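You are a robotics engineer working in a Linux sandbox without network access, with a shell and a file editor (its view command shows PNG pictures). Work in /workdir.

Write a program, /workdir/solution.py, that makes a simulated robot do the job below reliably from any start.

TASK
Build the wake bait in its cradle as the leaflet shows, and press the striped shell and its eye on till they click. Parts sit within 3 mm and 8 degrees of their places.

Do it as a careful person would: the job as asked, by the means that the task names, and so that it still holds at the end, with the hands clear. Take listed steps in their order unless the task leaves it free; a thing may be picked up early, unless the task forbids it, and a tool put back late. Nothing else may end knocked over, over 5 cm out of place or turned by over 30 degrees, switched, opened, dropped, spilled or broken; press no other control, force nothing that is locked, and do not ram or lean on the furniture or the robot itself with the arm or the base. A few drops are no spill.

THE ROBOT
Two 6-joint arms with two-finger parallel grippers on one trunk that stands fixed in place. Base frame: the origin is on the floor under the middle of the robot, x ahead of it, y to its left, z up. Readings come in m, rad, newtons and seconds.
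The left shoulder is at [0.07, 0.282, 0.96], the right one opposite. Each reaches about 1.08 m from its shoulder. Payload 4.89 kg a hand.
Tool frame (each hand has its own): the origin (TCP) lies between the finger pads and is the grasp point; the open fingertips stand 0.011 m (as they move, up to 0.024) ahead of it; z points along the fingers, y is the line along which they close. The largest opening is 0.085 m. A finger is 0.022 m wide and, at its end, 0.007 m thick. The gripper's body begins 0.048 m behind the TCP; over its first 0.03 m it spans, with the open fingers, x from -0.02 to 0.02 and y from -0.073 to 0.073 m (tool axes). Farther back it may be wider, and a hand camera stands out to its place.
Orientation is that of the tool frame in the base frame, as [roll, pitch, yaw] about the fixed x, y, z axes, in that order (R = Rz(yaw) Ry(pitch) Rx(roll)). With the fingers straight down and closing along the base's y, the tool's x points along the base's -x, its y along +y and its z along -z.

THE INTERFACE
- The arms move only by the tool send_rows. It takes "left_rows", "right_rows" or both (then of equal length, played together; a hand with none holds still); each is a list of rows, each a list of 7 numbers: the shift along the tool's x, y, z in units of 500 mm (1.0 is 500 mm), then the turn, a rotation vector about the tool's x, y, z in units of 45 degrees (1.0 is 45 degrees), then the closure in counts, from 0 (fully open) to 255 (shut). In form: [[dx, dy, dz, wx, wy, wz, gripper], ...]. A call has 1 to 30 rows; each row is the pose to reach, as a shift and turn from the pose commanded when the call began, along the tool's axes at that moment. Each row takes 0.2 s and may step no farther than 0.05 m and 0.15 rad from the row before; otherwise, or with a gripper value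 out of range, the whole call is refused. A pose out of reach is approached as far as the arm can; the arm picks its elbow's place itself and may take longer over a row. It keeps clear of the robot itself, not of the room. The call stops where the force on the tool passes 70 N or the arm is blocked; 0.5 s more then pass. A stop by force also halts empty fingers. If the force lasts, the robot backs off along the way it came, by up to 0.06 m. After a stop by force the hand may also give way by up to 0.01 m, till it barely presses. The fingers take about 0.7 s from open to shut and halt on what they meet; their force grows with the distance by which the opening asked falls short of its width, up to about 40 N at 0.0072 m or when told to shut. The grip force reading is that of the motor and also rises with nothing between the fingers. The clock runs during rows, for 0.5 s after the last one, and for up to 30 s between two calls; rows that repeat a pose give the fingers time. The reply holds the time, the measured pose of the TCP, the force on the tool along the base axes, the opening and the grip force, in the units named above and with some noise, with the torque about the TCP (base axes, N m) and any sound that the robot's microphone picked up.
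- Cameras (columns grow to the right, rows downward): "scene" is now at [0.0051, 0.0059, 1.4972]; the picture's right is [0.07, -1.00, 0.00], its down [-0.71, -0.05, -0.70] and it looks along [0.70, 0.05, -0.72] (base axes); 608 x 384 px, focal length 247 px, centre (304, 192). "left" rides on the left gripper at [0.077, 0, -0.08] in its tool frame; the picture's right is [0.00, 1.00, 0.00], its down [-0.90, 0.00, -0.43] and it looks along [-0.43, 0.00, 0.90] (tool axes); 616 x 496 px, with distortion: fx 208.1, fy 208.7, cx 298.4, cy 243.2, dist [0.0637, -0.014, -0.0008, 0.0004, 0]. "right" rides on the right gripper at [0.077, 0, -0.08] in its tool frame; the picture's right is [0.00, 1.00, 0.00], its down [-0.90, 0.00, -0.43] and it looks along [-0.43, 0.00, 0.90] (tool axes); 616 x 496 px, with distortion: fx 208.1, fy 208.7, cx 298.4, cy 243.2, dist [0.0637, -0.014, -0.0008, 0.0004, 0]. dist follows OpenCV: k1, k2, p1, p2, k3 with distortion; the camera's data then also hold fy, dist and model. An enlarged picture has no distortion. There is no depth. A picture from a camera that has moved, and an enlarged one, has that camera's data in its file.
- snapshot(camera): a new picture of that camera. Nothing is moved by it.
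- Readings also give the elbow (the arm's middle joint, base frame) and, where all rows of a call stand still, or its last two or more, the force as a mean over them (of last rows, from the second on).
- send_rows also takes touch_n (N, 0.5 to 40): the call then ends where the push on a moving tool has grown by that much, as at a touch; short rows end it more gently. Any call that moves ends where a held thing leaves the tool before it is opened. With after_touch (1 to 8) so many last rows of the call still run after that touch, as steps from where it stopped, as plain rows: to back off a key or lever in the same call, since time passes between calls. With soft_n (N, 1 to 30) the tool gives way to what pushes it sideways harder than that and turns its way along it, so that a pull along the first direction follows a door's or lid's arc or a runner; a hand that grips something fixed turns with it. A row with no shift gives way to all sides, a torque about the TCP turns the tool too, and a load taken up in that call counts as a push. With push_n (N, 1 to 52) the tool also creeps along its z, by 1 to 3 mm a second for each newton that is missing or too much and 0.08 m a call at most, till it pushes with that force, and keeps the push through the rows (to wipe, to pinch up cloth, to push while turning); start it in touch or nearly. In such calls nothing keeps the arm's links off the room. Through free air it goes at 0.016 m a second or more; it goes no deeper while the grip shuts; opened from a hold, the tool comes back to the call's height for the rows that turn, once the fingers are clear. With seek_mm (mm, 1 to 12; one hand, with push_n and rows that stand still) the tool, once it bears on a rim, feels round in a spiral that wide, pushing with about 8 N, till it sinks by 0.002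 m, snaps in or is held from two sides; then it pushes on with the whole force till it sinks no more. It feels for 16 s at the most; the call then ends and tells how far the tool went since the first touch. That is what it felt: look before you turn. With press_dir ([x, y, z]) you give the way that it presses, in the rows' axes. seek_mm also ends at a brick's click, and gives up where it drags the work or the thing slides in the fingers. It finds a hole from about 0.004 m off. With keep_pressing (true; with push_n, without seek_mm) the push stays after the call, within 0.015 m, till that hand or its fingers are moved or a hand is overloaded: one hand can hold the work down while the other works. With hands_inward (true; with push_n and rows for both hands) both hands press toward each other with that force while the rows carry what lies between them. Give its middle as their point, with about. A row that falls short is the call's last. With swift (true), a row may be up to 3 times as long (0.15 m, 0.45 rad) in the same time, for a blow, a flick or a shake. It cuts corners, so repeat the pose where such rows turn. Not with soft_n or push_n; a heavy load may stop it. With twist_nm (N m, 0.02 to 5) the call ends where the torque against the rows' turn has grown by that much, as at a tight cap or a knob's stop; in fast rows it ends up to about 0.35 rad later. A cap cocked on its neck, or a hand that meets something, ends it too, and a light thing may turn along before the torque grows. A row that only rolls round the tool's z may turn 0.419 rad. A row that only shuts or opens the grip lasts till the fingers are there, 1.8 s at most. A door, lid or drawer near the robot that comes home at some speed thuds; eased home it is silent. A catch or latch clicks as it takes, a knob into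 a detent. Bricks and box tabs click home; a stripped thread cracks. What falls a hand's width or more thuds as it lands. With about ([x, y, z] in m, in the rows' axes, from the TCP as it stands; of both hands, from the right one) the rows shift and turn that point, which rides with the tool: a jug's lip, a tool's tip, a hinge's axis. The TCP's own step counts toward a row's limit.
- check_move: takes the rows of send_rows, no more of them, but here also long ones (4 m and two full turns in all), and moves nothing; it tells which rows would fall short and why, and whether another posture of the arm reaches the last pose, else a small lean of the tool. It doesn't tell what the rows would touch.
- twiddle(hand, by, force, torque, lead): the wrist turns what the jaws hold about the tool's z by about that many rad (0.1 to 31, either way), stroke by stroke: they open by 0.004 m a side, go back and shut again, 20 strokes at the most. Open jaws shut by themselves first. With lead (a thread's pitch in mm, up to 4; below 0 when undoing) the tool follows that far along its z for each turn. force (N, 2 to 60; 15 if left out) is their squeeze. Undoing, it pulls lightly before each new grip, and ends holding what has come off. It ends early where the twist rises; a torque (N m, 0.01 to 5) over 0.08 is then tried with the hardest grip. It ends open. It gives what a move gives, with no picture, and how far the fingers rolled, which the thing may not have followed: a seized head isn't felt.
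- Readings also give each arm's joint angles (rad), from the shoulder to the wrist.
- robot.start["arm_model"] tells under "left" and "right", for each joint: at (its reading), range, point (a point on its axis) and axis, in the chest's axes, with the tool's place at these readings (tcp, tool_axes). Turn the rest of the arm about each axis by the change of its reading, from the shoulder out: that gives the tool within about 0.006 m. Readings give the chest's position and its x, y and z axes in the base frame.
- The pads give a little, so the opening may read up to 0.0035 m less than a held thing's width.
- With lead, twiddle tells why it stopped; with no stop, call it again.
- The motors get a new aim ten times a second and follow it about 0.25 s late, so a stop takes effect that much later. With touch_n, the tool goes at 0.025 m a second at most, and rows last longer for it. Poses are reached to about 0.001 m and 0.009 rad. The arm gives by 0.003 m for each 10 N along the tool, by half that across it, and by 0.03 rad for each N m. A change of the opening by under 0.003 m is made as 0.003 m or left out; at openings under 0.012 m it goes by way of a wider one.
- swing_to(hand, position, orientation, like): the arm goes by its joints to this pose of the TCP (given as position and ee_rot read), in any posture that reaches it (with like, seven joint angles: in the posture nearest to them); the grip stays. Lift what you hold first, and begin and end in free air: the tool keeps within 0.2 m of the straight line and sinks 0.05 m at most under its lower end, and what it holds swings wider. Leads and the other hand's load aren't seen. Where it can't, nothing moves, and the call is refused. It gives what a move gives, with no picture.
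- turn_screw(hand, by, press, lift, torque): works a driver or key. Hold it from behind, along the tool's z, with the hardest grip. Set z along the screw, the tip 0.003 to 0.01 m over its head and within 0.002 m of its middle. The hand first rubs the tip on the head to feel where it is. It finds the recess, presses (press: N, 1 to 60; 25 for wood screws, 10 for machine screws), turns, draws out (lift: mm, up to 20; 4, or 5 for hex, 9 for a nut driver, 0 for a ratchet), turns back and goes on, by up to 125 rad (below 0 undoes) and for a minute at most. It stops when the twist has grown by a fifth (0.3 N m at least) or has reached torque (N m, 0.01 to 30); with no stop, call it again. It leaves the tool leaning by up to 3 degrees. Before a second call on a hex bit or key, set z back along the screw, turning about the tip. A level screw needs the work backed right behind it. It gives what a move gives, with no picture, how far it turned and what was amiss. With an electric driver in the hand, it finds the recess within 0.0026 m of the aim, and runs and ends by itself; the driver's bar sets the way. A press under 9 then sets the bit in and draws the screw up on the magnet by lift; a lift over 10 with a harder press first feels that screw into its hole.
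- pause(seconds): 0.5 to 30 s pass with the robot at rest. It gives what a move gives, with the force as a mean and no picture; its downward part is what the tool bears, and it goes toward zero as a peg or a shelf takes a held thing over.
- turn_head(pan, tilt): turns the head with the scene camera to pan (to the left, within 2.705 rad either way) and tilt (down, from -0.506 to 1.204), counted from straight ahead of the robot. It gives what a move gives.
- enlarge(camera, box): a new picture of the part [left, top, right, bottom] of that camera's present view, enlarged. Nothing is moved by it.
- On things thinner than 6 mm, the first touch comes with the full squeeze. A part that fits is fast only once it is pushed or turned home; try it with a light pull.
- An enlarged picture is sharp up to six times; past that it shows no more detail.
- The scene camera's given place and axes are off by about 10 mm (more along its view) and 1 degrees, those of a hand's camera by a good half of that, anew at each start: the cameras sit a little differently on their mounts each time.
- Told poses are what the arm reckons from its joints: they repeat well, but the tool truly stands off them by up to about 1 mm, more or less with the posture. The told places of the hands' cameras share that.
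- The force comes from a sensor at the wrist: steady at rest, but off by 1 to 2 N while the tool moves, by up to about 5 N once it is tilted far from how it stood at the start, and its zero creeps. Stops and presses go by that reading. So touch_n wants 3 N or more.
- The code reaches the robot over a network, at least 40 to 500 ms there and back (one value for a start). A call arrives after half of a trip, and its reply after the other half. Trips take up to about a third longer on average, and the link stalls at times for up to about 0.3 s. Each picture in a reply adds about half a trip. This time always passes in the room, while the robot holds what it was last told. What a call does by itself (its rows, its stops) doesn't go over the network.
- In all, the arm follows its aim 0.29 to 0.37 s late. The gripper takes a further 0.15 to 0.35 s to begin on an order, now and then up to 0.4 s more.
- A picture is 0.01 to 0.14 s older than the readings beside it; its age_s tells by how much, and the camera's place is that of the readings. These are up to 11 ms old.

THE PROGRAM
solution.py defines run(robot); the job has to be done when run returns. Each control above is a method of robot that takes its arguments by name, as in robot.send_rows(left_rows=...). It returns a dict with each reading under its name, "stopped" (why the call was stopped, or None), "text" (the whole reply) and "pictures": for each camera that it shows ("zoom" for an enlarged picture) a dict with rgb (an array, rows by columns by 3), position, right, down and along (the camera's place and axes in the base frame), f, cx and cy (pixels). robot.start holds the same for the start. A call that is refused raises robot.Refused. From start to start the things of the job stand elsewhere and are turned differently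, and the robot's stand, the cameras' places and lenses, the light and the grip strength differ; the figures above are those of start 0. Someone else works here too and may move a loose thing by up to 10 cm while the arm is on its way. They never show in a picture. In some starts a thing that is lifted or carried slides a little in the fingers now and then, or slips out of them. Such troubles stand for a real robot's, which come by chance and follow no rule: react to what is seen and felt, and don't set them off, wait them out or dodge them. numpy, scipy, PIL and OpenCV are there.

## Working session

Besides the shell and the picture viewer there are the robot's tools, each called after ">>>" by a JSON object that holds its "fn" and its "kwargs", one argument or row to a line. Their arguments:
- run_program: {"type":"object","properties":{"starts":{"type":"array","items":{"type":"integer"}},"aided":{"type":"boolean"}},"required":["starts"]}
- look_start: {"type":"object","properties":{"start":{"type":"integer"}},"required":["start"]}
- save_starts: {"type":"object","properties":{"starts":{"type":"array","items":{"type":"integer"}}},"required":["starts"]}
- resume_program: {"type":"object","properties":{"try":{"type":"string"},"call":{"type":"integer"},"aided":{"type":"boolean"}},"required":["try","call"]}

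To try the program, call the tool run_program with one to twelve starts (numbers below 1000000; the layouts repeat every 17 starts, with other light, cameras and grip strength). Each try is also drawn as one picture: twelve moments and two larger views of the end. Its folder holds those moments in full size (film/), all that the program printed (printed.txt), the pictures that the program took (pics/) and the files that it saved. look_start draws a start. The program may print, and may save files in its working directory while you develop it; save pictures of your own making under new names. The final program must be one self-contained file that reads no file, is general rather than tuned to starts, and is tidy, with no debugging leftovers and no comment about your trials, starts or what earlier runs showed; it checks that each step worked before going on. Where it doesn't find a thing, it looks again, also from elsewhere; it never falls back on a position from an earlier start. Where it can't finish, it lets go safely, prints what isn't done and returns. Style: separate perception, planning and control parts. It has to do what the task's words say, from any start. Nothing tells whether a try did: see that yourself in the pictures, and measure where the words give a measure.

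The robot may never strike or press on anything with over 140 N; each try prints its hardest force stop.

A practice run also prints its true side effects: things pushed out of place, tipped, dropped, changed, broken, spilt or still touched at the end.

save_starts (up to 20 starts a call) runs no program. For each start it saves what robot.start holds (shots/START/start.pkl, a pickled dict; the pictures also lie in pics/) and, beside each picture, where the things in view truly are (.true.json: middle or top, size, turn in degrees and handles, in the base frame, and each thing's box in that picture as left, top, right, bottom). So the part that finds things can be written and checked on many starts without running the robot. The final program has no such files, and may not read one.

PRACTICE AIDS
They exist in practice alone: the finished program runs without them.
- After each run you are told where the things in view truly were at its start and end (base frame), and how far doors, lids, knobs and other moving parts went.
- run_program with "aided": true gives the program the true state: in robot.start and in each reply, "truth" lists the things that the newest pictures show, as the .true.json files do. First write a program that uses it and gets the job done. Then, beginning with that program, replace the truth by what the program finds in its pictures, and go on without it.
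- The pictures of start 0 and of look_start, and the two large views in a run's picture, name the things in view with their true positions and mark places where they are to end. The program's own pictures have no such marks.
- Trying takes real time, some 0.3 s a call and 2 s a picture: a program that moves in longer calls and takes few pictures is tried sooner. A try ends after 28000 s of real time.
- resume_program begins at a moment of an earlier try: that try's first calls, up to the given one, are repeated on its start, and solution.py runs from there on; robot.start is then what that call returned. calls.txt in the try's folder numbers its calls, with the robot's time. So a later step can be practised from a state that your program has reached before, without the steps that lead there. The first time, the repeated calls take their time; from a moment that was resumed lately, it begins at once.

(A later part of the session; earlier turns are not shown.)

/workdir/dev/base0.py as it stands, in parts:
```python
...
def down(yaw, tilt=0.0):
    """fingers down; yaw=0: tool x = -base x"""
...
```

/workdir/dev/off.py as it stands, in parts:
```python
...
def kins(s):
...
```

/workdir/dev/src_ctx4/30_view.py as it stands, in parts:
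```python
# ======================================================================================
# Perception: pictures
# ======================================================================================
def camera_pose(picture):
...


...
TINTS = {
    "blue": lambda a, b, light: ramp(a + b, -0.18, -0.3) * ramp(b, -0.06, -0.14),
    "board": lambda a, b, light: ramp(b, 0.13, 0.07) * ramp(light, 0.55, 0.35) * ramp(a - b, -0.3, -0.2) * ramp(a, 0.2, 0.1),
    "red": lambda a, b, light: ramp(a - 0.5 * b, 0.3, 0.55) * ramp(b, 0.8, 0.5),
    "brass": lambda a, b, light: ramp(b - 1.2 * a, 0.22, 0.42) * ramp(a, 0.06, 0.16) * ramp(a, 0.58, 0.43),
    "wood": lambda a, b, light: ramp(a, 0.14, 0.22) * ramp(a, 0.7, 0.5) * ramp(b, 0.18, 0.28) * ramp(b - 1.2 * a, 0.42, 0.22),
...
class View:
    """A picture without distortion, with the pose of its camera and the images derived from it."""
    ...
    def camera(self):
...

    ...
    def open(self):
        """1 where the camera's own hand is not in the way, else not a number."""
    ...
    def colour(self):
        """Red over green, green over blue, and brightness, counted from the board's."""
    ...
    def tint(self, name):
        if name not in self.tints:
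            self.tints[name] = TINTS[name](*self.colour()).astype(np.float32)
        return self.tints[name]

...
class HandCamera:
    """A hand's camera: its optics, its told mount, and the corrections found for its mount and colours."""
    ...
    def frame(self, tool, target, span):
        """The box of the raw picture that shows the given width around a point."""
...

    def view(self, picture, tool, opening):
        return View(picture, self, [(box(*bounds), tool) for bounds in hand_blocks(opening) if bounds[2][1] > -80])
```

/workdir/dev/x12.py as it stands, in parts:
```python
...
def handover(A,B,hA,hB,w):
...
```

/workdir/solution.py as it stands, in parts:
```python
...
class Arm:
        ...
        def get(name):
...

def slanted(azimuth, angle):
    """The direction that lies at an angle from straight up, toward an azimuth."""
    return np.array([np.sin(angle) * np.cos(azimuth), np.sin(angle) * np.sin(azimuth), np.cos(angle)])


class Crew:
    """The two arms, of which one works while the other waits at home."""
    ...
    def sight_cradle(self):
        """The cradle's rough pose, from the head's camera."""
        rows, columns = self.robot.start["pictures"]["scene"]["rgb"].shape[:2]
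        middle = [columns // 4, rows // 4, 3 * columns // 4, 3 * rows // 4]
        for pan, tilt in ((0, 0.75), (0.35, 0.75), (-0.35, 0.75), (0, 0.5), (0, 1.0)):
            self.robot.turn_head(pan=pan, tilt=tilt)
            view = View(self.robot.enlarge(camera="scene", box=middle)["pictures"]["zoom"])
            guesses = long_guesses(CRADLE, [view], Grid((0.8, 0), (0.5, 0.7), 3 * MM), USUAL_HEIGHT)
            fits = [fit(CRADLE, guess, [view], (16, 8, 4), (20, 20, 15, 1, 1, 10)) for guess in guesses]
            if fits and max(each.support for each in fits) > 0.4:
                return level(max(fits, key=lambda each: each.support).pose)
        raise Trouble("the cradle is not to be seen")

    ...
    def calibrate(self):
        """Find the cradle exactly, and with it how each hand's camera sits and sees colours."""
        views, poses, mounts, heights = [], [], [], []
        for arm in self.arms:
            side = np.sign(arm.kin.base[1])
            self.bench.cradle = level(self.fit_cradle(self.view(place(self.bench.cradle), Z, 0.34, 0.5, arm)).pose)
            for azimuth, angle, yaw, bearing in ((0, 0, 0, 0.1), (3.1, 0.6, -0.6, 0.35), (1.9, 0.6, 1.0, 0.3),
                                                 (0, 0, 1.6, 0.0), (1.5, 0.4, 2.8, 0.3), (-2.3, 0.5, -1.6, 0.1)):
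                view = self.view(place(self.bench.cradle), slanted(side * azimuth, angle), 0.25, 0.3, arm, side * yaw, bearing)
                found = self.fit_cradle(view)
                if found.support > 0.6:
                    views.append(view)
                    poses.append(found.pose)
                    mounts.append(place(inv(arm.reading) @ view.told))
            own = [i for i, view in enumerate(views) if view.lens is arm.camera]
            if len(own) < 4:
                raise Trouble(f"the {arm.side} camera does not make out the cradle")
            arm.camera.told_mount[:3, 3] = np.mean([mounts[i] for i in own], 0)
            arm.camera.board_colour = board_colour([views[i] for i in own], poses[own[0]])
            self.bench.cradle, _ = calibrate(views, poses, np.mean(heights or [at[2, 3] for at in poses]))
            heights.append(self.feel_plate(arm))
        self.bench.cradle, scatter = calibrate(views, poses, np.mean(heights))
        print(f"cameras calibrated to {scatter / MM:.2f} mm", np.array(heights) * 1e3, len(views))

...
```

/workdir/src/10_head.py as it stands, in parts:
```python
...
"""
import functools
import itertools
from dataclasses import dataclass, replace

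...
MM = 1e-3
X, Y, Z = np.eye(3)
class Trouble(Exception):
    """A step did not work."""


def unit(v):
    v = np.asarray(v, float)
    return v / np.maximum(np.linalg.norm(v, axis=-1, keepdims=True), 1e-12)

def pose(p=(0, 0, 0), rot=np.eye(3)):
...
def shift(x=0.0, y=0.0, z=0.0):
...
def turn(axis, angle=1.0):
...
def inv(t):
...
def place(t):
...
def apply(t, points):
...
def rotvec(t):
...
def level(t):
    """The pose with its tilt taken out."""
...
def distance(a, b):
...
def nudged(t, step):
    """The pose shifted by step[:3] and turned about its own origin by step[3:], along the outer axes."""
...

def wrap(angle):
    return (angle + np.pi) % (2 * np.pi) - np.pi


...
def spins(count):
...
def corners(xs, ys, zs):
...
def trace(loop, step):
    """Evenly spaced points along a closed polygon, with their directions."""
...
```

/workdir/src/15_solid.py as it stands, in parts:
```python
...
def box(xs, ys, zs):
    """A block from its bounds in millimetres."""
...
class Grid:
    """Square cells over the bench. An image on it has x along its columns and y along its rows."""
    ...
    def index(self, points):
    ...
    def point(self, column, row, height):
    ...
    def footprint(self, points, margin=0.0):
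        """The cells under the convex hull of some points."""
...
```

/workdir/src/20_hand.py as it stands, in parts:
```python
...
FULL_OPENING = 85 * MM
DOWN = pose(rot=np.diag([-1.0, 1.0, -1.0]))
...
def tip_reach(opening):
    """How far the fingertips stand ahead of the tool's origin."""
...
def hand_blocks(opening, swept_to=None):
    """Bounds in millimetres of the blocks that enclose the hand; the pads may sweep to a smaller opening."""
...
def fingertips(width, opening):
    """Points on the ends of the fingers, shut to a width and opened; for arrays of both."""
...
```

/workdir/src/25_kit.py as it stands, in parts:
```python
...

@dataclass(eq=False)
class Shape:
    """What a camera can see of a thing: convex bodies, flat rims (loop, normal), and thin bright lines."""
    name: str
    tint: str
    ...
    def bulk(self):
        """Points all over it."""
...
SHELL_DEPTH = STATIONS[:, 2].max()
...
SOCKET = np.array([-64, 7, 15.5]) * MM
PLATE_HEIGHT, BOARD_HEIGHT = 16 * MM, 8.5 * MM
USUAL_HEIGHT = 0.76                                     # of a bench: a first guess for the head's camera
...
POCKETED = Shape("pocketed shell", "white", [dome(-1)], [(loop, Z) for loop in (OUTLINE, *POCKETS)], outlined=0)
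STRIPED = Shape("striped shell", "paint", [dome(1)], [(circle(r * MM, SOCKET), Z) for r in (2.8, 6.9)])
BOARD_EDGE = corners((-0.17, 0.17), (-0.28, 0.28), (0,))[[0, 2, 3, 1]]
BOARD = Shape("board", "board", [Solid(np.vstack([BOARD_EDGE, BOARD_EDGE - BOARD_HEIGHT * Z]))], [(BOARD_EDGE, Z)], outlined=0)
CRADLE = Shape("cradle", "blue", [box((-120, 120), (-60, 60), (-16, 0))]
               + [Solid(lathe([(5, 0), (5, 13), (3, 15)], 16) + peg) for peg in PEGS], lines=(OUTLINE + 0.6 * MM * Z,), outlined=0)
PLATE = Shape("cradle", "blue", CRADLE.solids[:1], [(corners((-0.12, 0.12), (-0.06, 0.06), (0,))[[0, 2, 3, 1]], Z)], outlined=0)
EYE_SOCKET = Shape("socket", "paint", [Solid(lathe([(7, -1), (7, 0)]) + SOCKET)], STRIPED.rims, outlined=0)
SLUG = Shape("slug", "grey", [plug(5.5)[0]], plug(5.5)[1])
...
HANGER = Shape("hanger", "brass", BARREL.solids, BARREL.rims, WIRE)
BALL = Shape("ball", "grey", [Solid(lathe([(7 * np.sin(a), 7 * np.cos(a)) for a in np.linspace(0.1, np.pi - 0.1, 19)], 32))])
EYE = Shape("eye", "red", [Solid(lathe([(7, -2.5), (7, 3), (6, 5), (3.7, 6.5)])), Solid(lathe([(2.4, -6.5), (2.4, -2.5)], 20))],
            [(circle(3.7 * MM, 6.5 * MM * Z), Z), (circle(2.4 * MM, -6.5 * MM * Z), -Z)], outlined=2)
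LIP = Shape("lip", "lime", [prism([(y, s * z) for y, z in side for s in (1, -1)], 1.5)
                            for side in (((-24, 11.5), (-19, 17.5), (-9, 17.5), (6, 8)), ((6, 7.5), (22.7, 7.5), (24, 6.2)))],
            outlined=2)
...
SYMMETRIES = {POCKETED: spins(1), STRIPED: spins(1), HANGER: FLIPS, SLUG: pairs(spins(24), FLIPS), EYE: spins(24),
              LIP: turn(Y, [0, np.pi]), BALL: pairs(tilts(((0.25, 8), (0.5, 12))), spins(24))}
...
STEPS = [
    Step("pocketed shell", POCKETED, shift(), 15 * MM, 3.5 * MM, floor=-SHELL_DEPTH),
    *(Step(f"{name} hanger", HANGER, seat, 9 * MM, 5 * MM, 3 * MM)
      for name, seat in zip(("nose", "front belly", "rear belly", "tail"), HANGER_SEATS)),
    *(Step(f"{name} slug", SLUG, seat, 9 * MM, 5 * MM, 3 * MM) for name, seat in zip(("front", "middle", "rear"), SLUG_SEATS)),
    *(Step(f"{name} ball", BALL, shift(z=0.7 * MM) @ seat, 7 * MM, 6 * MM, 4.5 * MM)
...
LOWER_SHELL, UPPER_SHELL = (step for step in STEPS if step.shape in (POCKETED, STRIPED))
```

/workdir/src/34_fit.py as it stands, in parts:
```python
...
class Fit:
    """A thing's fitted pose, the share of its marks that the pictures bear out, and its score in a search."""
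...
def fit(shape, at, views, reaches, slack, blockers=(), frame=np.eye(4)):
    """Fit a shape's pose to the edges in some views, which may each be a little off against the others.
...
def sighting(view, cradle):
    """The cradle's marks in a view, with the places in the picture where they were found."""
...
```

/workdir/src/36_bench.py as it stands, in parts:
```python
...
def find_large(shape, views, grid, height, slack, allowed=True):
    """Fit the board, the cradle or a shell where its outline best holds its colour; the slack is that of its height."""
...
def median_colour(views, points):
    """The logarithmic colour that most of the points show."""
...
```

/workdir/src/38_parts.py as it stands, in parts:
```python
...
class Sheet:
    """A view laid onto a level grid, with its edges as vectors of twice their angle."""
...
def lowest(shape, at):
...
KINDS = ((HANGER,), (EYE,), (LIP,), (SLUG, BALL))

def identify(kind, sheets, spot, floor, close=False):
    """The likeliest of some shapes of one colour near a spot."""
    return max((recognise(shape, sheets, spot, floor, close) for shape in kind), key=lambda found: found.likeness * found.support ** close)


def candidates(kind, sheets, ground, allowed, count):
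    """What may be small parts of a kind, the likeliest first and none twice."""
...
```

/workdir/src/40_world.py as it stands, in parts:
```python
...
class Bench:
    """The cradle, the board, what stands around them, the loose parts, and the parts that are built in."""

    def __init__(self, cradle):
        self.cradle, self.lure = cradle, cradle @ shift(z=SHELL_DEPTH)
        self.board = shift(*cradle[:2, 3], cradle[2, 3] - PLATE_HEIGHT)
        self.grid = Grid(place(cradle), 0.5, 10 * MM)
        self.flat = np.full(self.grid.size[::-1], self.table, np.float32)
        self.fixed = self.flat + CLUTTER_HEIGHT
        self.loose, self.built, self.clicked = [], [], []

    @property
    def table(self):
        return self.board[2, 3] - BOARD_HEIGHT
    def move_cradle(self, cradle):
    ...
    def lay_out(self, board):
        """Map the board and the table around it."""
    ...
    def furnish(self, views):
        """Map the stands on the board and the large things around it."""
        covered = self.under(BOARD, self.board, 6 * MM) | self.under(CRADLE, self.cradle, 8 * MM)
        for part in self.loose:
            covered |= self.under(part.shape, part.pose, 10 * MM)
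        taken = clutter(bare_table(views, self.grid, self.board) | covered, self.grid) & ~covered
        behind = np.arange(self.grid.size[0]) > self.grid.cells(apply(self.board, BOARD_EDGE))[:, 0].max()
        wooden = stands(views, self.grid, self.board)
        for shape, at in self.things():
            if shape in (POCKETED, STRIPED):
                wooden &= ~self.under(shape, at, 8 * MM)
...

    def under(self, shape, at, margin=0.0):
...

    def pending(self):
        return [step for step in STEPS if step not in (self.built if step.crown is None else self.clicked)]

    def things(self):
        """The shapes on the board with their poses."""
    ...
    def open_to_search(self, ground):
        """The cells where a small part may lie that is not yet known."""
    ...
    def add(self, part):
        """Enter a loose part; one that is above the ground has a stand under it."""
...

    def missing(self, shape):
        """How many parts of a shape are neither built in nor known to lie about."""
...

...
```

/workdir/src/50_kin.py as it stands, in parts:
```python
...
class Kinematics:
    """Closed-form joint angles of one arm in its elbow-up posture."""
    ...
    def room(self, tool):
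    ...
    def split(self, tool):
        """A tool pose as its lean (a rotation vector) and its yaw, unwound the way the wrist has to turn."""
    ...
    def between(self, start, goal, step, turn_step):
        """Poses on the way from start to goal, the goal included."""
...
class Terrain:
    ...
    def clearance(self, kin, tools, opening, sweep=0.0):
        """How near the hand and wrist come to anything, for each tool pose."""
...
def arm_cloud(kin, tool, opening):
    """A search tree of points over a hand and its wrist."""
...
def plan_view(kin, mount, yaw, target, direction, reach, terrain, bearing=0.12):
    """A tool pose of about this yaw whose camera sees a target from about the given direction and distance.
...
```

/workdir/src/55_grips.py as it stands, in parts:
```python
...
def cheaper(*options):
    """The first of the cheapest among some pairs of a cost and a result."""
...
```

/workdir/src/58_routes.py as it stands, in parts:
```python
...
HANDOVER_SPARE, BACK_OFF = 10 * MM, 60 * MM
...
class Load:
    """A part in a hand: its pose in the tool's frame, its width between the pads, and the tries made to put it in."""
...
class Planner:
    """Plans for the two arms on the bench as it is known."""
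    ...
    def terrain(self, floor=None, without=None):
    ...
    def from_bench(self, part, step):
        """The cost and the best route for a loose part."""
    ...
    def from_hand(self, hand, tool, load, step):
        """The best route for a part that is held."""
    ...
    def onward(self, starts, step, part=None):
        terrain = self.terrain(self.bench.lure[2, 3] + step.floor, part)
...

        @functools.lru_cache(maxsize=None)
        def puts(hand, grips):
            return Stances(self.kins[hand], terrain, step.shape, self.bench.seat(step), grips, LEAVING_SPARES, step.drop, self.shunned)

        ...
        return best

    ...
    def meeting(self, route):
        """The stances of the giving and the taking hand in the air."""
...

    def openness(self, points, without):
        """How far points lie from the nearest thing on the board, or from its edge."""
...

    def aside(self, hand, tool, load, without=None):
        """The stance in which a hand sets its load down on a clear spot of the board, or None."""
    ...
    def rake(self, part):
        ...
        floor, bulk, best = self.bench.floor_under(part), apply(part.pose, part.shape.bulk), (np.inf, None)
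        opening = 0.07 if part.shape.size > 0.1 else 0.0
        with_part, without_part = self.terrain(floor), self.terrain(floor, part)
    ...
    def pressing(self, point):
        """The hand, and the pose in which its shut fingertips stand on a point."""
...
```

```bash
cd /workdir; cp -r src dev/src_ctx5
python3 - <<'EOF'
import re
def sub(path, old, new, count=1):
    s=open(path).read(); assert old in s, (path, old); open(path,'w').write(s.replace(old,new,count))

sub('src/10_head.py','import functools\nimport itertools\n','import collections\nimport contextlib\nimport functools\nimport itertools\n')
sub('src/10_head.py','''    """A step did not work."""
''','''    """A step did not work."""


class Surprise(Trouble):
    """The bench is not as it was last seen."""
''')
sub('src/10_head.py','''def wrap(angle):''','''def slanted(azimuth, angle):
    """The direction that lies at an angle from straight up, toward an azimuth."""
    return np.array([np.sin(angle) * np.cos(azimuth), np.sin(angle) * np.sin(azimuth), np.cos(angle)])


def wrap(angle):''')

sub('src/20_hand.py','''@functools.lru_cache(maxsize=None)
def hand_points''','''def hand_solids(tool, opening):
    """The fingers and the palm as bodies that block a view."""
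    return [(box(*bounds), tool) for bounds in hand_blocks(opening) if bounds[2][1] > -80]


@functools.lru_cache(maxsize=None)
def hand_points''')
sub('src/30_view.py','''    def view(self, picture, tool, opening):
        return View(picture, self, [(box(*bounds), tool) for bounds in hand_blocks(opening) if bounds[2][1] > -80])

''','')
s=open('src/30_view.py').read().rstrip('\n')+'\n\n\n'; open('src/30_view.py','w').write(s)
sub('src/30_view.py','''            self.tints[name] = TINTS[name](*self.colour()).astype(np.float32)''','''            self.tints = {name: TINTS[name](*self.colour()).astype(np.float32)}''')

sub('src/25_kit.py','''

@dataclass(eq=False)
class Step:''','''
SHELLS = (POCKETED, STRIPED)
AXES = {BALL: 0 * Z[None], SLUG: Z[None], EYE: Z[None]}     # the directions that count, for parts that are round
LEADING_POINTS = {shape: MM * np.array(points) for shape, points in (
    (POCKETED, [(-85, 0, 0), (70, 0, 0)]), (STRIPED, [(-75, 0, 0), (70, 0, 0)]), (HANGER, [(0, 0, -9), (12, 0, 0)]),
    (SLUG, [(0, 0, -9)]), (BALL, [(0, 0, 0)]), (LIP, [(0, 8, -7.5), (0, 24, -7.5)]), (EYE, [(0, 0, -6.5)]))}


def askew(shape, first, second):
    """The angle by which two poses of a shape differ, its symmetries left aside."""
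    axes, turns = AXES.get(shape, np.eye(3)), (inv(first) @ second @ SYMMETRIES[shape])[:, :3, :3]
    return np.linalg.norm(axes @ turns - axes, axis=2).max(1).min()


@dataclass(eq=False)
class Step:''')

# perception additions
open('src/38_parts.py','a').write('''def close_up(kind, views, spot, floor):
    """The small part of a kind that close views show at a spot, if any."""
    found = identify(kind, [Sheet(view, Grid(spot, 0.05, MM), spot[2]) for view in views], spot, floor, close=True)
    return found if found.likeness * found.support > 0.16 else None


def in_hand(shape, held, tool, view):
    """Fit a part between the pads, where it may have slid along them or turned about their axis."""
    angle, axes = min(0.3, 7 * MM / shape.size), np.kron(np.eye(2), tool[:3, :3])
    moves = corners((0, -4 * MM, 4 * MM), (0,), (0, -4 * MM, 4 * MM))
    moves = [np.r_[move, tilt * Y] for move in moves for tilt in (0, -angle, angle)[:1 if shape is BALL else 3]]
    fits = [fit(shape, nudged(tool @ held, axes @ move), [view], (2.4, 1.2, 0.6), (2, 0.7, 2, 1.5, 5, 1.5), frame=tool) for move in moves]
    return max(fits, key=lambda each: each.support + 0.05 * (each is fits[0]))


''')
sub('src/38_parts.py','''def identify(kind,''','''def kind_of(shape):
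    return next(kind for kind in KINDS if shape in kind)


def identify(kind,''')

sub('src/40_world.py','''    """The cradle, the board, what stands around them, the loose parts, and the parts that are built in."""
''','''    """The cradle, the board, what stands around them, the loose parts, and the parts that are built in.

    A loose part whose support is 0 has not been seen since it was last handled.
    """
''')
sub('src/40_world.py','''        self.loose, self.built, self.clicked = [], [], []
''','''        self.loose, self.built, self.clicked = [], [], []
        self.stale = True
''')
sub('src/40_world.py','''    def pending(self):''','''    def seated(self, step, at):
        return distance(self.seat(step), at) < 2.4 * MM and askew(step.shape, self.seat(step), at) < np.radians(7)

    def over_cradle(self, part):
        return (self.under(CRADLE, self.cradle) & self.under(part.shape, part.pose)).any()

    def base(self):
        """The shape that the next part goes into, with its pose made level at its proper height."""
        shape, at, height = CRADLE, self.cradle, PLATE_HEIGHT
        for step in (LOWER_SHELL, UPPER_SHELL):
            if step in self.built:
                shape, at = step.shape, self.seat(step)
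                height = PLATE_HEIGHT + SHELL_DEPTH + distance(at, self.lure)
        return shape, shift(z=self.board[2, 3] + height - at[2, 3]) @ level(at)

    def move_base(self, at):
        shape, _ = self.base()
        if shape is CRADLE:
            self.move_cradle(level(at))
        else:
            self.lure = at @ inv(self.seat(UPPER_SHELL if shape is STRIPED else LOWER_SHELL)) @ self.lure

    def blockers(self, but=None):
        """The bodies of the parts that are built in, as they block a view."""
        return [(solid, self.seat(step)) for step in self.built if step is not but for solid in step.shape.solids]

    def pending(self):''')
sub('src/40_world.py',"if shape in (POCKETED, STRIPED):","if shape in SHELLS:")

sub('src/58_routes.py',"opening = 0.07 if part.shape.size > 0.1 else 0.0","opening = 0.07 if part.shape in SHELLS else 0.0")
sub('src/58_routes.py','''    def openness(self''','''    def lookout(self, hand, step, stance):
        """Where a hand waits over the lure so that its camera sees both the part and its seat."""
        hover = shift(z=step.entry + 15 * MM) @ stance.tool
        if step.shape not in SHELLS:
            return hover
        tools = pose(np.outer((0.06, -0.06, 0.04, -0.04), self.bench.lure[:3, 1]) + 0.015 * Z) @ hover
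        kin = self.kins[hand]
        gaps = np.minimum(kin.room(tools), self.terrain().clearance(kin, tools, stance.opening))
        return tools[np.argmax(np.minimum(gaps, 12 * MM))]

    def openness(self''')
EOF
cat > src/70_arm.py <<'EOF'
# ======================================================================================
# Control: one arm
# ======================================================================================

class Slip(Trouble):
    """What a hand held has left it."""

    def __init__(self, arm):
        super().__init__(f"a part slipped out of the {arm.side} hand")
        self.arm = arm


class Arm:
    """One arm with its gripper and camera."""

    SHIFT_GRAIN, TURN_GRAIN = MM, np.radians(0.5)       # the arm takes its aims in steps of this size

    def __init__(self, robot, side):
        self.robot, self.side = robot, side
        model, chest = robot.start["arm_model"][side], np.array(robot.start["chest position"])
        self.kin = Kinematics(model, chest)
        self.camera = HandCamera(robot.start["pictures"][side], pose(model["tcp"] + chest, np.transpose(model["tool_axes"])))
        self.home = pose([0.42, np.sign(self.kin.base[1]) * 0.45, 1.08]) @ DOWN
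        self.closure, self.load, self.clicks = 0, None, 0
        self.drift = np.eye(4)      # from the tool's pose as read to its pose as the last picture tells it
        self.read(robot.start)

    @property
    def tool(self):
        return self.reading @ self.drift

    def read(self, reply):
        rot = Rotation.from_euler("xyz", reply[f"{self.side}_ee_rot"]).as_matrix()
        self.reading, self.opening = pose(reply[f"{self.side}_position"], rot), reply[f"{self.side}_gripper_width"]

    def call(self, control, **arguments):
        try:
            reply = getattr(self.robot, control)(**arguments)
        except self.robot.Refused as refusal:
            raise Trouble(str(refusal)) from refusal
        self.clicks += "snap" in str(reply.get("heard"))
        return reply

    def play(self, poses, **options):
        """Send tool poses as rows; returns whether the call ended at a touch."""
        steps = self.drift @ inv(self.tool) @ np.asarray(poses) @ inv(self.drift)
        rows = np.c_[place(steps) / 0.5, rotvec(steps) / (np.pi / 4), np.full(len(steps), self.closure)]
        reply = self.call("send_rows", **{f"{self.side}_rows": rows.tolist()}, **options)
        self.read(reply)
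        stopped = reply["stopped"] or ""
        if "left the tool" in stopped:
            raise Slip(self)
        if stopped and "as was asked" not in stopped:
            raise Surprise(f"the {self.side} hand was stopped: {stopped}")
        return bool(stopped)

    def follow(self, poses):
        """Follow a path through free air and come to rest at its end."""
        for part in np.array_split([*poses, poses[-1]], len(poses) // 24 + 1):
            self.play(part)
            if distance(self.tool, part[-1]) > 8 * MM:
                raise Trouble(f"the {self.side} hand fell short of its way")

    def glide(self, goal, step=0.012):
        """Go straight to a pose. Out of a push the hand lags behind its aim, so it may take more than one call."""
        for _ in range(4):
            self.play([*self.kin.between(self.tool, goal, step, 0.1)[:28], goal])
            if distance(self.tool, goal) < 1.8 * MM:
                return
        raise Trouble(f"the {self.side} hand does not reach its aim")

    def rise_to(self, height):
        if height > self.tool[2, 3] + MM:
            self.glide(shift(z=height - self.tool[2, 3]) @ self.tool, 0.008)

    @contextlib.contextmanager
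    def dipping(self, extra=0.0):
        """Whatever happens meanwhile, the hand afterwards rises straight to its present height, or by some extra more."""
        height = self.tool[2, 3] + extra
        try:
            yield
        finally:
            self.rise_to(height)

    def line_up(self, goal, points):
        """Bring some points of the tool's frame over their places, more finely than the grain of the arm's aims."""
        def miss(tools):
            offsets = apply(tools, points) - apply(goal, points)
            offsets[..., 2] -= offsets[..., 2].mean(-1, keepdims=True)
            return np.hypot(np.sqrt((offsets ** 2).sum(-1).mean(-1)), 0.015 * np.linalg.norm(rotvec(tools @ inv(goal)), axis=-1))

        for _ in range(4):
            turns = np.round(rotvec(goal @ inv(self.tool)) / self.TURN_GRAIN) + corners(*[range(-2, 3)] * 3)
            rot = (turn(turns * self.TURN_GRAIN) @ self.tool)[:, :3, :3]
            way = apply(goal, points).mean(0) - rot @ points.mean(0) - place(self.tool)
            options = pose(place(self.tool) + np.round(way / self.SHIFT_GRAIN) * self.SHIFT_GRAIN, rot)
            if miss(self.tool) < miss(options).min() + 0.1 * MM and distance(self.tool, goal) < 2 * MM:
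                return
            self.play([options[miss(options).argmin()]] * 2)

    def feel(self, goal, step, newtons=4):
        """Go straight toward a pose until the tool touches something; returns whether it did."""
        poses = [*self.kin.between(self.tool, goal, step, 0.05), goal]
        return any(self.play(part, touch_n=newtons) for part in np.array_split(poses, len(poses) // 31 + 1))

    def lower(self, depth, step):
        return self.feel(shift(z=-depth) @ self.tool, step)

    def push(self, newtons):
        self.play([self.tool] * 6, push_n=newtons)

    def jaws(self, opening):
        closure = int(np.clip(round(255 * (1 - opening / FULL_OPENING)), 0, 255))
        if closure != self.closure:
            self.closure = closure
            self.play([self.tool] * 2)

    def look(self, target, span):
        """A picture of the given width around a point."""
        picture = self.call("enlarge", camera=self.side, box=self.camera.frame(self.tool, target, span))["pictures"]["zoom"]
        self.drift = inv(self.reading) @ camera_pose(picture) @ inv(self.camera.told_mount)
        return View(picture, self.camera, hand_solids(self.tool, self.opening))


EOF
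cat > src/80_crew.py <<'EOF'
# ======================================================================================
# Control: both arms at the bench
# ======================================================================================

class Crew:
    """The two arms, of which one works while the other waits at home."""

    def __init__(self, arms, bench):
        self.arms, self.bench = arms, bench
        self.planner = Planner([arm.kin for arm in arms], [arm.home for arm in arms], bench)

    def partner(self, arm):
        return self.arms[arm is self.arms[0]]

    def holder(self):
        return next((arm for arm in self.arms if arm.load), None)

    def travel(self, arm, goal, alone=True):
        """Move a hand through free air, by way of its home if there is no other way."""
        other = self.partner(arm)
        if alone:
            self.park(other)
        load = apply(arm.load.held, arm.load.shape.bulk[::3]) if arm.load else np.zeros((1, 3))
        path = functools.partial(plan_path, arm.kin, opening=arm.opening, terrain=self.planner.terrain(),
                                 other=arm_cloud(other.kin, other.tool, other.opening), load=load)
        try:
            poses = path(arm.tool, goal)
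        except Trouble:
            poses = np.vstack([path(arm.tool, arm.home), path(arm.home, goal)])
        arm.follow(poses)

    def park(self, arm):
        if distance(arm.tool, arm.home) > 0.02:
            self.travel(arm, arm.home, alone=False)

    def view(self, target, direction, reach, span, arm=None, yaw=None, bearing=0.12):
        """A picture of a point from about this direction and distance, by the arm that is best placed for it."""
        options = []
        for each in [arm] if arm else self.arms:
            tool, cost = plan_view(each.kin, each.camera.mount, each.kin.split(each.tool)[1] if yaw is None else yaw,
                                   target, direction, reach, self.planner.terrain(), bearing)
            cost += 0.8 * (distance(each.tool, each.home) < 0.02) + 2 * max(abs(target[1] - each.kin.base[1]) - 0.45, 0)
            options.append((cost, tool, each))
        _, tool, arm = cheaper(*options)
        if tool is None:
            raise Trouble("no camera can get a view there")
        self.travel(arm, tool)
        arm.jaws(FULL_OPENING)
        return arm.look(target, span)


EOF
cat > src/82_survey.py <<'EOF'
# ======================================================================================
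# Control: looking
# ======================================================================================

SEEN = 0.4      # the support from which a fit is believed


def sight_cradle(robot):
    """The cradle's rough pose, from the head's camera."""
    rows, columns = robot.start["pictures"]["scene"]["rgb"].shape[:2]
    middle = [columns // 4, rows // 4, 3 * columns // 4, 3 * rows // 4]
    for pan, tilt in ((0, 0.75), (0.35, 0.75), (-0.35, 0.75), (0, 0.5), (0, 1.0)):
        robot.turn_head(pan=pan, tilt=tilt)
        view = View(robot.enlarge(camera="scene", box=middle)["pictures"]["zoom"])
        found = find_large(CRADLE, [view], Grid((0.8, 0), (0.5, 0.7), 4 * MM), USUAL_HEIGHT, 15)
        if found.support > SEEN:
            return level(found.pose)
    raise Trouble("the cradle is not to be seen")


class Surveyor:
    """Takes the pictures that keep the knowledge of the bench up to date."""

    # Azimuth and angle of the camera, yaw of the hand and bearing of the target, for the left arm.
    CALIBRATION_VIEWS = ((0, 0, 0, 0.1), (3.1, 0.6, -0.6, 0.35), (1.9, 0.6, 1.0, 0.3),
                         (0, 0, 1.6, 0.0), (1.5, 0.4, 2.8, 0.3), (-2.3, 0.5, -1.6, 0.1))
    CLOSE_VIEWS = ((0, 0.15), (2.2, 0.55), (-2.2, 0.55))
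    SWEEPS = ((5, 3, 0.3), (7, 4, 0.22))        # pictures along and across the board, and their distance

    def __init__(self, crew):
        self.crew, self.bench = crew, crew.bench

    def cradle_in(self, view):
        return find_large(CRADLE, [view], Grid(place(self.bench.cradle), 0.3, 2 * MM), self.bench.cradle[2, 3], 20)

    def circle_cradle(self, arm):
        """Fits and sightings of the cradle from several sides."""
        bench, side, sightings, mounts = self.bench, np.sign(arm.kin.base[1]), [], []
        found = self.cradle_in(self.crew.view(place(bench.cradle), Z, 0.34, 0.5, arm))
        if found.support > SEEN:
            bench.move_cradle(level(found.pose))
        for azimuth, angle, yaw, bearing in self.CALIBRATION_VIEWS:
            view = self.crew.view(place(bench.cradle), slanted(side * azimuth, angle), 0.27, 0.31, arm, side * yaw, bearing)
            found = self.cradle_in(view)
            sightings.append((found, sighting(view, found.pose)))
            mounts.append(place(inv(arm.reading) @ view.told))
        arm.camera.told_mount[:3, 3] = np.mean(mounts, 0)
        return sightings

    def calibrate(self):
        """Find the cradle exactly, and with it how each hand's camera sits and sees colours."""
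        for _ in range(3):
            seen = [each for arm in self.crew.arms for each in self.circle_cradle(arm)]
            best = max((found for found, _ in seen), key=lambda found: found.support).pose
            sightings = [each for found, each in seen if found.support > 0.55 and found.pose[:3, 0] @ best[:3, 0] > 0.99]
            views = [view for view, *_ in sightings]
            if min(sum(view.lens is arm.camera for view in views) for arm in self.crew.arms) >= 4:
                cradle, scatter = calibrate(sightings, level(best))
                if scatter < 0.6 * MM:
                    self.bench.move_cradle(cradle)
                    ring = corners((-0.14, 0.14), (-0.08, 0.08), (-PLATE_HEIGHT,))[[0, 2, 3, 1]]
                    return self.match_colours(views, apply(cradle, trace(ring, 5 * MM)[0]))
        raise Trouble("the cameras do not agree on where the cradle is")

    @staticmethod
    def match_colours(views, points_on_board):
        for lens in {view.lens for view in views}:
            lens.board_colour = median_colour([view for view in views if view.lens is lens], points_on_board)

    def find_board(self):
        middle = place(self.bench.cradle) - PLATE_HEIGHT * Z
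        views = []
        for arm in self.crew.arms[::-1]:
            views.append(self.crew.view(middle, Z, 0.42, 0.9, arm, bearing=0.3))
            found = find_large(BOARD, views, Grid(middle, 0.6, 5 * MM), middle[2], 1)
            if found.support > SEEN:
                return self.bench.lay_out(shift(z=middle[2] - found.pose[2, 3]) @ level(found.pose))
        raise Trouble("the board is not to be seen")

    def sweep(self, along, across, reach):
        """Overlapping pictures of the board and its surroundings."""
        board = self.bench.board
        spots = [(x, y, 0) for i, y in enumerate(np.linspace(0.29, -0.29, along) * np.sign(board[1, 1]))
                 for x in np.linspace(-0.143, 0.143, across)[::(-1) ** i]]
        views = [self.crew.view(spot, Z, reach, 1.6 * reach) for spot in apply(board, spots)]
        self.match_colours(views, apply(board, corners(np.linspace(-0.16, 0.16, 17), np.linspace(-0.27, 0.27, 28), (0,))))
        return views

    def take_stock(self):
        """Map the bench afresh and find the loose parts, with a closer sweep if any is missing."""
        for sweep in self.SWEEPS:
            views, known = self.sweep(*sweep), [part for part in self.bench.loose if part.support]
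            self.bench.loose = []
            self.find_large_things(views)
            self.bench.furnish(views)
            self.find_small_parts(views, known)
            self.search_seats()
            if not any(self.bench.missing(step.shape) for step in STEPS):
                break
        self.bench.stale = False

    def find_large_things(self, views):
        bench = self.bench
        grid = Grid(place(bench.board), (0.3, 0.41), 3 * MM)
        on_board = grid.footprint(apply(bench.board, BOARD_EDGE), 0.04)
        plate = find_large(PLATE, views, grid, bench.board[2, 3] + PLATE_HEIGHT, 1, on_board)
        if plate.support > SEEN:
            bench.move_cradle(max(level(plate.pose) @ spins(2), key=lambda at: at[:3, 0] @ bench.cradle[:3, 0]))
        for shape, height in ((POCKETED, SHELL_DEPTH), (STRIPED, 4 * MM)):
            for floor in (0, PLATE_HEIGHT, PLATE_HEIGHT + SHELL_DEPTH) if bench.missing(shape) else ():
                found = find_large(shape, views, grid, bench.board[2, 3] + floor + height, 3 if floor == 0 else 15, on_board)
                if found.support > SEEN:
                    bench.add(found)
                    break

    def find_small_parts(self, views, known):
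        """Enter the known parts that are still in their places; look closely at whatever else may be one."""
        bench, ground = self.bench, self.bench.ground()
        sheets = [Sheet(view, bench.grid, bench.board[2, 3] + 10 * MM) for view in views]
        allowed = bench.open_to_search(ground)
        hints = {kind: candidates(kind, sheets, ground, allowed, 4 + 4 * sum(map(bench.missing, kind)))
                 for kind in KINDS if any(map(bench.missing, kind))}
        for kind, hint in sorted(((kind, hint) for kind in hints for hint in hints[kind]), key=lambda each: -each[1].likeness):
            if any(map(bench.missing, kind)) and not bench.knows(kind, hint.pose):
                same = [part for part in known if part.shape is hint.shape and distance(part.pose, hint.pose) < 3 * MM]
                self.enter(same[0] if same else self.identify(kind, self.close_views(place(hint.pose)), place(hint.pose)))

    def search_seats(self):
        """Look whether a small part that is missing has fallen into an open seat."""
        bench = self.bench
        for step in bench.pending() if LOWER_SHELL in bench.built else ():
            if step.shape is bench.pending()[0].shape and step.shape not in SHELLS and bench.missing(step.shape):
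                self.enter(self.confirm(step.shape, bench.seat(step), self.close_views(place(bench.seat(step)))))

    def enter(self, part):
        """Enter a part that was found unless it is one too many or known already; returns whether it was."""
        new = part is not None and self.bench.missing(part.shape) and not self.bench.knows([part.shape], part.pose)
        if new:
            self.bench.add(part)
        return new

    def close_views(self, spot, reach=0.2, span=0.11):
        return [self.crew.view(spot, slanted(*direction), reach, span) for direction in self.CLOSE_VIEWS]

    def identify(self, kind, views, spot):
        return close_up(kind, views, spot, self.bench.ground()[self.bench.grid.index(spot)])

    def confirm(self, shape, at, views):
        """The fit of a part if it is about where it is thought to be."""
        found = fit(shape, at, views, (3, 1.5, 0.8), (3, 3, 3, 6, 6, 10), self.bench.blockers())
        return found if found.support > 0.55 else None

    def find_again(self, part):
        """Look at a part that was handled; if it is not there, the whole bench has to be searched."""
        spot = place(part.pose)
        views = self.close_views(spot, 0.26, 0.32) if part.shape in SHELLS else self.close_views(spot)
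        self.bench.loose.remove(part)
        found = self.confirm(part.shape, part.pose, views)
        if found is None and part.shape in SHELLS:
            found = find_large(part.shape, views, Grid(spot, 0.2, 2 * MM), spot[2], 15)
            found = found if found.support > SEEN else None
        self.bench.stale |= not self.enter(found or part.shape not in SHELLS and self.identify(kind_of(part.shape), views, spot) or None)

    def refit_base(self, arm, step):
        """Fit what a part goes into from where the hand is, so that the arm's errors of posture drop out."""
        bench = self.bench
        shape, at = bench.base()
        blockers = bench.blockers(but=UPPER_SHELL if shape is STRIPED else LOWER_SHELL)
        blockers += [(solid, arm.tool @ arm.load.held) for solid in arm.load.shape.solids]
        view = arm.look(place(bench.seat(step)), 0.24 if step.shape in SHELLS else 0.11)
        found = fit(shape, at, [view], (4, 2, 1, 0.6), (3, 3, 0.8, 0.5 if shape is CRADLE else 2.5, 0.5, 2), blockers, at)
        if found.support > SEEN and step.shape is EYE:
            view = arm.look(apply(found.pose, SOCKET), 0.05)
            found = fit(EYE_SOCKET, found.pose, [view], (1.2, 0.6), (1.5, 1.5, 0.2, 0.2, 0.1, 0.1), blockers, at)
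        if found.support < SEEN:
            raise Surprise(f"the {shape.name} is not where it was")
        bench.move_base(found.pose)

    def sits(self, step, at, views):
        """Whether the views show a part in its seat."""
        bench = self.bench
        found = fit(step.shape, at, views, (2, 1, 0.6), (1.5, 1.5, 2, 3, 3, 5), bench.blockers(but=step), bench.lure)
        if step is LOWER_SHELL and found.support > SEEN and bench.seated(step, found.pose):
            bench.lure = found.pose
        return found.support > SEEN and bench.seated(step, found.pose)

    def inspect(self):
        """Before the lure is shut, look whether all its parts are still in their seats."""
        bench = self.bench
        views = self.close_views(place(bench.lure), 0.22, 0.24)
        for step in list(bench.built):
            if not self.sits(step, bench.seat(step), views) and step is not LOWER_SHELL:
                bench.built.remove(step)
                bench.add(Fit(step.shape, bench.seat(step), 0))


EOF
cat > src/86_fitter.py <<'EOF'
# ======================================================================================
# Control: handling the parts
# ======================================================================================

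def span_for(shape):
    """The width of a picture that shows a part well."""
    return max(0.06, 1.2 * shape.size)


def squeezed(width):
    """The opening to ask for that grips a width firmly."""
    return 0.95 * width - 5 * MM


class Fitter:
    """Picks parts up, passes them on, puts them in and presses them home, and checks each of these."""

    SEARCH = 0.7 * MM * np.array([(0, 0), (1, 0), (-1, 0), (0, 1), (0, -1), (2, 0), (-2, 0), (0, 2), (0, -2)])
    PUSHES = (10, 16, 24, 32, 42, 52)

    def __init__(self, crew, surveyor):
        self.crew, self.surveyor, self.bench, self.planner = crew, surveyor, crew.bench, crew.planner

    def approach(self, arm, part, stance):
        """Hover over a loose part and take a last look at it; returns the stance's pose corrected by that look."""
        tips = apply(stance.tool, fingertips(stance.width, stance.opening))[:, 2].min()
        hover = shift(z=apply(part.pose, part.shape.bulk)[:, 2].max() + 12 * MM - tips)
        self.planner.shunned.append(stance.tool)
        self.crew.travel(arm, hover @ stance.tool)
        arm.jaws(stance.opening)
        part.support = 0
        view = arm.look(place(part.pose), span_for(part.shape))
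        seen = fit(part.shape, part.pose, [view], (3, 1.5, 0.8, 0.5), (2.5, 2.5, 0.7, 2, 2, 4), self.bench.blockers())
        if seen.support < 0.3 or distance(seen.pose, part.pose) > 4 * MM:
            raise Trouble(f"the {part.shape.name} is not where it was")
        goal, part.pose = seen.pose @ inv(part.pose) @ stance.tool, seen.pose
        arm.glide(shift(z=-7 * MM) @ hover @ goal)
        return goal

    @staticmethod
    def reach_in(arm, goal):
        if arm.feel(goal, 2 * MM) and distance(arm.tool, goal) > 2.5 * MM:
            raise Trouble(f"something is in the way of the {arm.side} hand")

    @staticmethod
    def close_on(arm, stance):
        arm.jaws(squeezed(stance.width))
        if arm.opening > stance.width + 3 * MM:
            arm.jaws(stance.opening)
            raise Trouble(f"the {arm.side} hand closed on something too wide")

    def pick(self, arm, part, stance):
        goal = self.approach(arm, part, stance)
        with arm.dipping():
            self.reach_in(arm, goal)
            self.close_on(arm, stance)
            self.bench.loose.remove(part)
            held = shift(*place(inv(arm.tool) @ goal) * [1, 0, 1]) @ inv(goal) @ part.pose
            arm.load = Load(part.shape, held, stance.width)
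            arm.rise_to(goal[2, 3] + 0.035)
        self.regard(arm)
        self.planner.shunned.pop()

    @staticmethod
    def regard(arm):
        """Look how the part sits in the hand; returns whether it has stayed as it was."""
        load = arm.load
        view = arm.look(place(arm.tool @ load.held), span_for(load.shape))
        found = in_hand(load.shape, load.held, arm.tool, view)
        if found.support < 0.35:
            raise Surprise(f"the {load.shape.name} is not to be seen in the {arm.side} hand")
        before, load.held = load.held, inv(arm.tool) @ found.pose
        return np.linalg.norm(apply(before, load.shape.bulk) - apply(load.held, load.shape.bulk), axis=1).max() < 2.5 * MM

    def let_go(self, arm, opening, at):
        """Open the hand; until it is seen, the part counts as lying at the given pose."""
        shape, arm.load = arm.load.shape, None
        self.bench.add(Fit(shape, at, 0))
        arm.jaws(opening)
        return self.bench.loose[-1]

    def write_off(self, arm):
        """Note that what a hand held has fallen down."""
        if arm.load:
            shape, at, arm.load = arm.load.shape, arm.tool @ arm.load.held, None
            floor = self.bench.ground()[self.bench.grid.index(place(at))]
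            self.bench.add(Fit(shape, shift(z=floor - lowest(shape, at)) @ at, 0))

    def set_down(self, arm):
        stance = self.planner.aside(self.crew.arms.index(arm), arm.tool, arm.load)
        if stance is None:
            raise Trouble(f"there is no room to set the {arm.load.shape.name} down")
        self.crew.travel(arm, shift(z=0.035) @ stance.tool)
        with arm.dipping():
            arm.lower(0.041, 1.5 * MM)
            self.let_go(arm, stance.opening, arm.tool @ arm.load.held)

    def rake(self, arm, part, stance, pull):
        """Draw a part nearer with the fingertips."""
        goal = self.approach(arm, part, stance)
        with arm.dipping(7 * MM):
            self.reach_in(arm, goal)
            part.pose = pose(pull) @ part.pose
            arm.feel(pose(pull) @ goal, 3 * MM, 12)
            arm.glide(pose(-3 * MM * unit(pull)) @ arm.tool)

    def hand_over(self, giver, route):
        taker, load = self.crew.partner(giver), giver.load
        giving, taking = self.planner.meeting(route)
        self.crew.travel(giver, giving.tool)
        if not self.regard(giver):
            return
        load.tries += 1
        grip, part = route.handover[1].tool, giver.tool @ load.held
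        taker.jaws(taking.opening)
        self.crew.travel(taker, part @ grip @ shift(z=-BACK_OFF), alone=False)
        try:
            taker.glide(part @ grip @ shift(z=-0.025))
            view = taker.look(place(part), span_for(load.shape))
            seen = fit(load.shape, part, [view], (2.4, 1.2, 0.6), (1.2, 1.2, 1.2, 1, 1, 1), hand_solids(giver.tool, giver.opening))
            part = seen.pose if seen.support > SEEN else part
            taker.line_up(part @ grip @ shift(z=-0.02), tip_reach(taking.width) * Z[None])
            self.reach_in(taker, taker.tool @ shift(z=0.02))
            self.close_on(taker, taking)
            giver.load, taker.load = None, Load(load.shape, inv(grip), taking.width, load.tries - 1)
            giver.jaws(giving.opening)
        finally:
            empty = taker if giver.load else giver
            empty.glide(empty.tool @ shift(z=-BACK_OFF), 0.008)
        self.regard(taker)

    def insert(self, arm, step, stance):
        bench, load = self.bench, arm.load
        placing = inv(bench.seat(step)) @ stance.part
        self.crew.travel(arm, self.planner.lookout(self.crew.arms.index(arm), step, stance))
        if not self.regard(arm):
            return
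        self.surveyor.refit_base(arm, step)
        load.tries += 1
        seat = bench.seat(step)
        goal = seat @ placing @ inv(load.held)
        arm.glide(shift(z=arm.tool[2, 3] - goal[2, 3]) @ goal, 0.02)
        with arm.dipping():
            self.seek(arm, step, goal, placing[2, 3])
            part = self.let_go(arm, stance.opening, seat @ pose(rot=placing[:3, :3]))
        if self.surveyor.sits(step, part.pose, [arm.look(place(seat), span_for(step.shape))]):
            bench.build(step, part)

    def seek(self, arm, step, goal, lift):
        """Lower a part into its seat, which lies by the lift under its goal; where it stalls, try a little to the side."""
        seat = self.bench.seat(step)
        points = apply(inv(goal) @ shift(z=lift) @ seat, LEADING_POINTS[step.shape])
        above = shift(z=step.entry + 2.5 * MM - lift) @ goal
        arm.glide(above, 0.006)
        for offset in self.SEARCH:
            arm.line_up(pose(level(goal)[:3, :2] @ offset) @ above, points)
            arm.lower(round(arm.tool[2, 3] - goal[2, 3] + (0.5 if step.drop else 2) * MM, 3), MM)
            if arm.tool[2, 3] - goal[2, 3] + lift < step.sunk:
                return
            arm.rise_to(above[2, 3])
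        raise Trouble(f"the {step.name} does not go in")

    def press(self, step):
        """Press a part home with the shut fingertips, harder and harder until it clicks."""
        hand, tool = self.planner.pressing(apply(self.bench.seat(step) @ inv(step.seat), step.crown))
        arm = self.crew.arms[hand]
        self.crew.travel(arm, shift(z=0.025) @ tool)
        arm.jaws(0)
        with arm.dipping():
            arm.glide(shift(z=6 * MM) @ tool)
            if not arm.lower(11 * MM, MM):
                raise Surprise(f"the {step.name} is not there to be pressed")
            for newtons in self.PUSHES:
                arm.push(newtons)
                if sum(each.clicks for each in self.crew.arms) > len(self.bench.clicked):
                    return self.bench.clicked.append(step)
        raise Trouble(f"the {step.name} does not click")


EOF
cat > src/90_job.py <<'EOF'
# ======================================================================================
# The job
# ======================================================================================

class Job:
    """Works through the steps of the leaflet, one action at a time, each chosen by what is known of the bench."""

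    ACTIONS_PER_STEP, TRIES_PER_GRIP = 40, 3

    def __init__(self, crew):
        self.crew, self.bench, self.planner = crew, crew.bench, crew.planner
        self.surveyor = Surveyor(crew)
        self.fitter = Fitter(crew, self.surveyor)
        self.inspected = False

    def build(self):
        self.surveyor.calibrate()
        self.surveyor.find_board()
        actions = collections.Counter()
        while self.bench.pending():
            step = self.bench.pending()[0]
            actions[step] += 1
            if actions[step] > self.ACTIONS_PER_STEP:
                raise Trouble(f"the {step.name} failed too often")
            self.attempt(self.advance, step)

    def attempt(self, action, *arguments):
        """Carry out an action; where it fails, note what has to be looked at again."""
        try:
            action(*arguments)
        except Trouble as trouble:
            print(f"Setback: {trouble}.")
            self.inspected = False
            self.bench.stale |= isinstance(trouble, Surprise)
            if isinstance(trouble, Slip):
                self.fitter.write_off(trouble.arm)

    def advance(self, step):
        bench, holder = self.bench, self.crew.holder()
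        unseen = [part for part in bench.loose if not part.support]
        placed = [part for part in bench.loose if part.shape is step.shape and bench.seated(step, part.pose)]
        if holder:
            self.carry_on(holder, step)
        elif bench.stale:
            self.surveyor.take_stock()
        elif unseen:
            self.surveyor.find_again(unseen[0])
        elif step in bench.built:
            self.fitter.press(step)
        elif placed:
            bench.build(step, placed[0])
        elif step is UPPER_SHELL and not self.inspected and not any(map(bench.over_cradle, bench.loose)):
            self.surveyor.inspect()
            self.inspected = True
        else:
            self.fetch(step)

    def fetch(self, step):
        """Pick up the handiest part for a step, one that lies on the cradle first, or draw one nearer."""
        parts = [part for part in self.bench.loose if part.shape is step.shape]
        if not parts:
            raise Surprise(f"there is no {step.shape.name} to be seen")
        options = []
        for part in [part for part in parts if self.bench.over_cradle(part)] or parts:
            options.append((*self.planner.from_bench(part, step), part))
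            if options[-1][0] < 1.5:
                break
        cost, route, part = cheaper(*options)
        raking = self.planner.rake(part)[1] if cost > (3 if part.shape in SHELLS else 12) else None
        if raking:
            hand, stance, pull = raking
            self.fitter.rake(self.crew.arms[hand], part, stance, pull)
        elif route:
            self.fitter.pick(self.crew.arms[route.hand], part, route.pick)
        else:
            raise Surprise(f"no hand gets at the {part.shape.name}")

    def carry_on(self, arm, step):
        """Put in the part that a hand holds, pass it on, or set it aside."""
        route = None
        if not self.bench.stale and arm.load.tries < self.TRIES_PER_GRIP:
            route = self.planner.from_hand(self.crew.arms.index(arm), arm.tool, arm.load, step)
        if route and route.put:
            self.fitter.insert(arm, step, route.put)
        elif route and route.handover:
            self.fitter.hand_over(arm, route)
        else:
            self.fitter.set_down(arm)

    def finish(self):
        """Set down what is still held, take the hands away, and tell what is not done."""
        for arm in self.crew.arms:
            if arm.load:
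                self.attempt(self.fitter.set_down, arm)
        for arm in self.crew.arms:
            self.attempt(self.crew.park, arm)
        left = ", ".join(step.name for step in self.bench.pending())
        print(f"Not done: {left}." if left else "The wake bait is built; the striped shell and the eye have clicked.")


def run(robot):
    arms, job = [Arm(robot, side) for side in ("left", "right")], None
    try:
        for arm in arms:
            arm.follow(arm.kin.between(arm.tool, arm.home, 0.035, 0.1))
        job = Job(Crew(arms, Bench(sight_cradle(robot))))
        job.build()
    except Trouble as trouble:
        print(f"Stopped: {trouble}." + ("" if job else " Nothing is built."))
    finally:
        if job:
            job.finish()
EOF
python3 - <<'EOF'
def sub(path, old, new, count=1):
    s=open(path).read(); assert old in s, (path, old); open(path,'w').write(s.replace(old,new,count))
sub('/workdir/src/40_world.py','''    def missing(self, shape):''','''    def build(self, step, part):
        self.loose.remove(part)
        self.built.append(step)

    def knows(self, shapes, at):
        """Whether a part of one of these shapes is known to be at about this place."""
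        return any(shape in shapes and distance(where, at) < 8 * MM for shape, where in self.things())

    def missing(self, shape):''')
EOF
ls runs/024_start0/pics | head; ls runs/024_start0/pics | wc -l; cat runs/024_start0/calls.txt | head -12
```

```text
000_left.json
000_left.png
000_right.json
000_right.png
000_scene.json
000_scene.png
005_zoom.json
005_zoom.png
007_zoom.json
007_zoom.png
132
1 2.3 s send_rows
2 4.9 s send_rows
3 6.0 s turn_head
4 6.1 s enlarge
5 10.9 s send_rows
6 11.0 s enlarge
7 13.2 s send_rows
8 13.2 s enlarge
9 16.2 s send_rows
10 16.3 s enlarge
11 18.9 s send_rows
12 18.9 s enlarge
```

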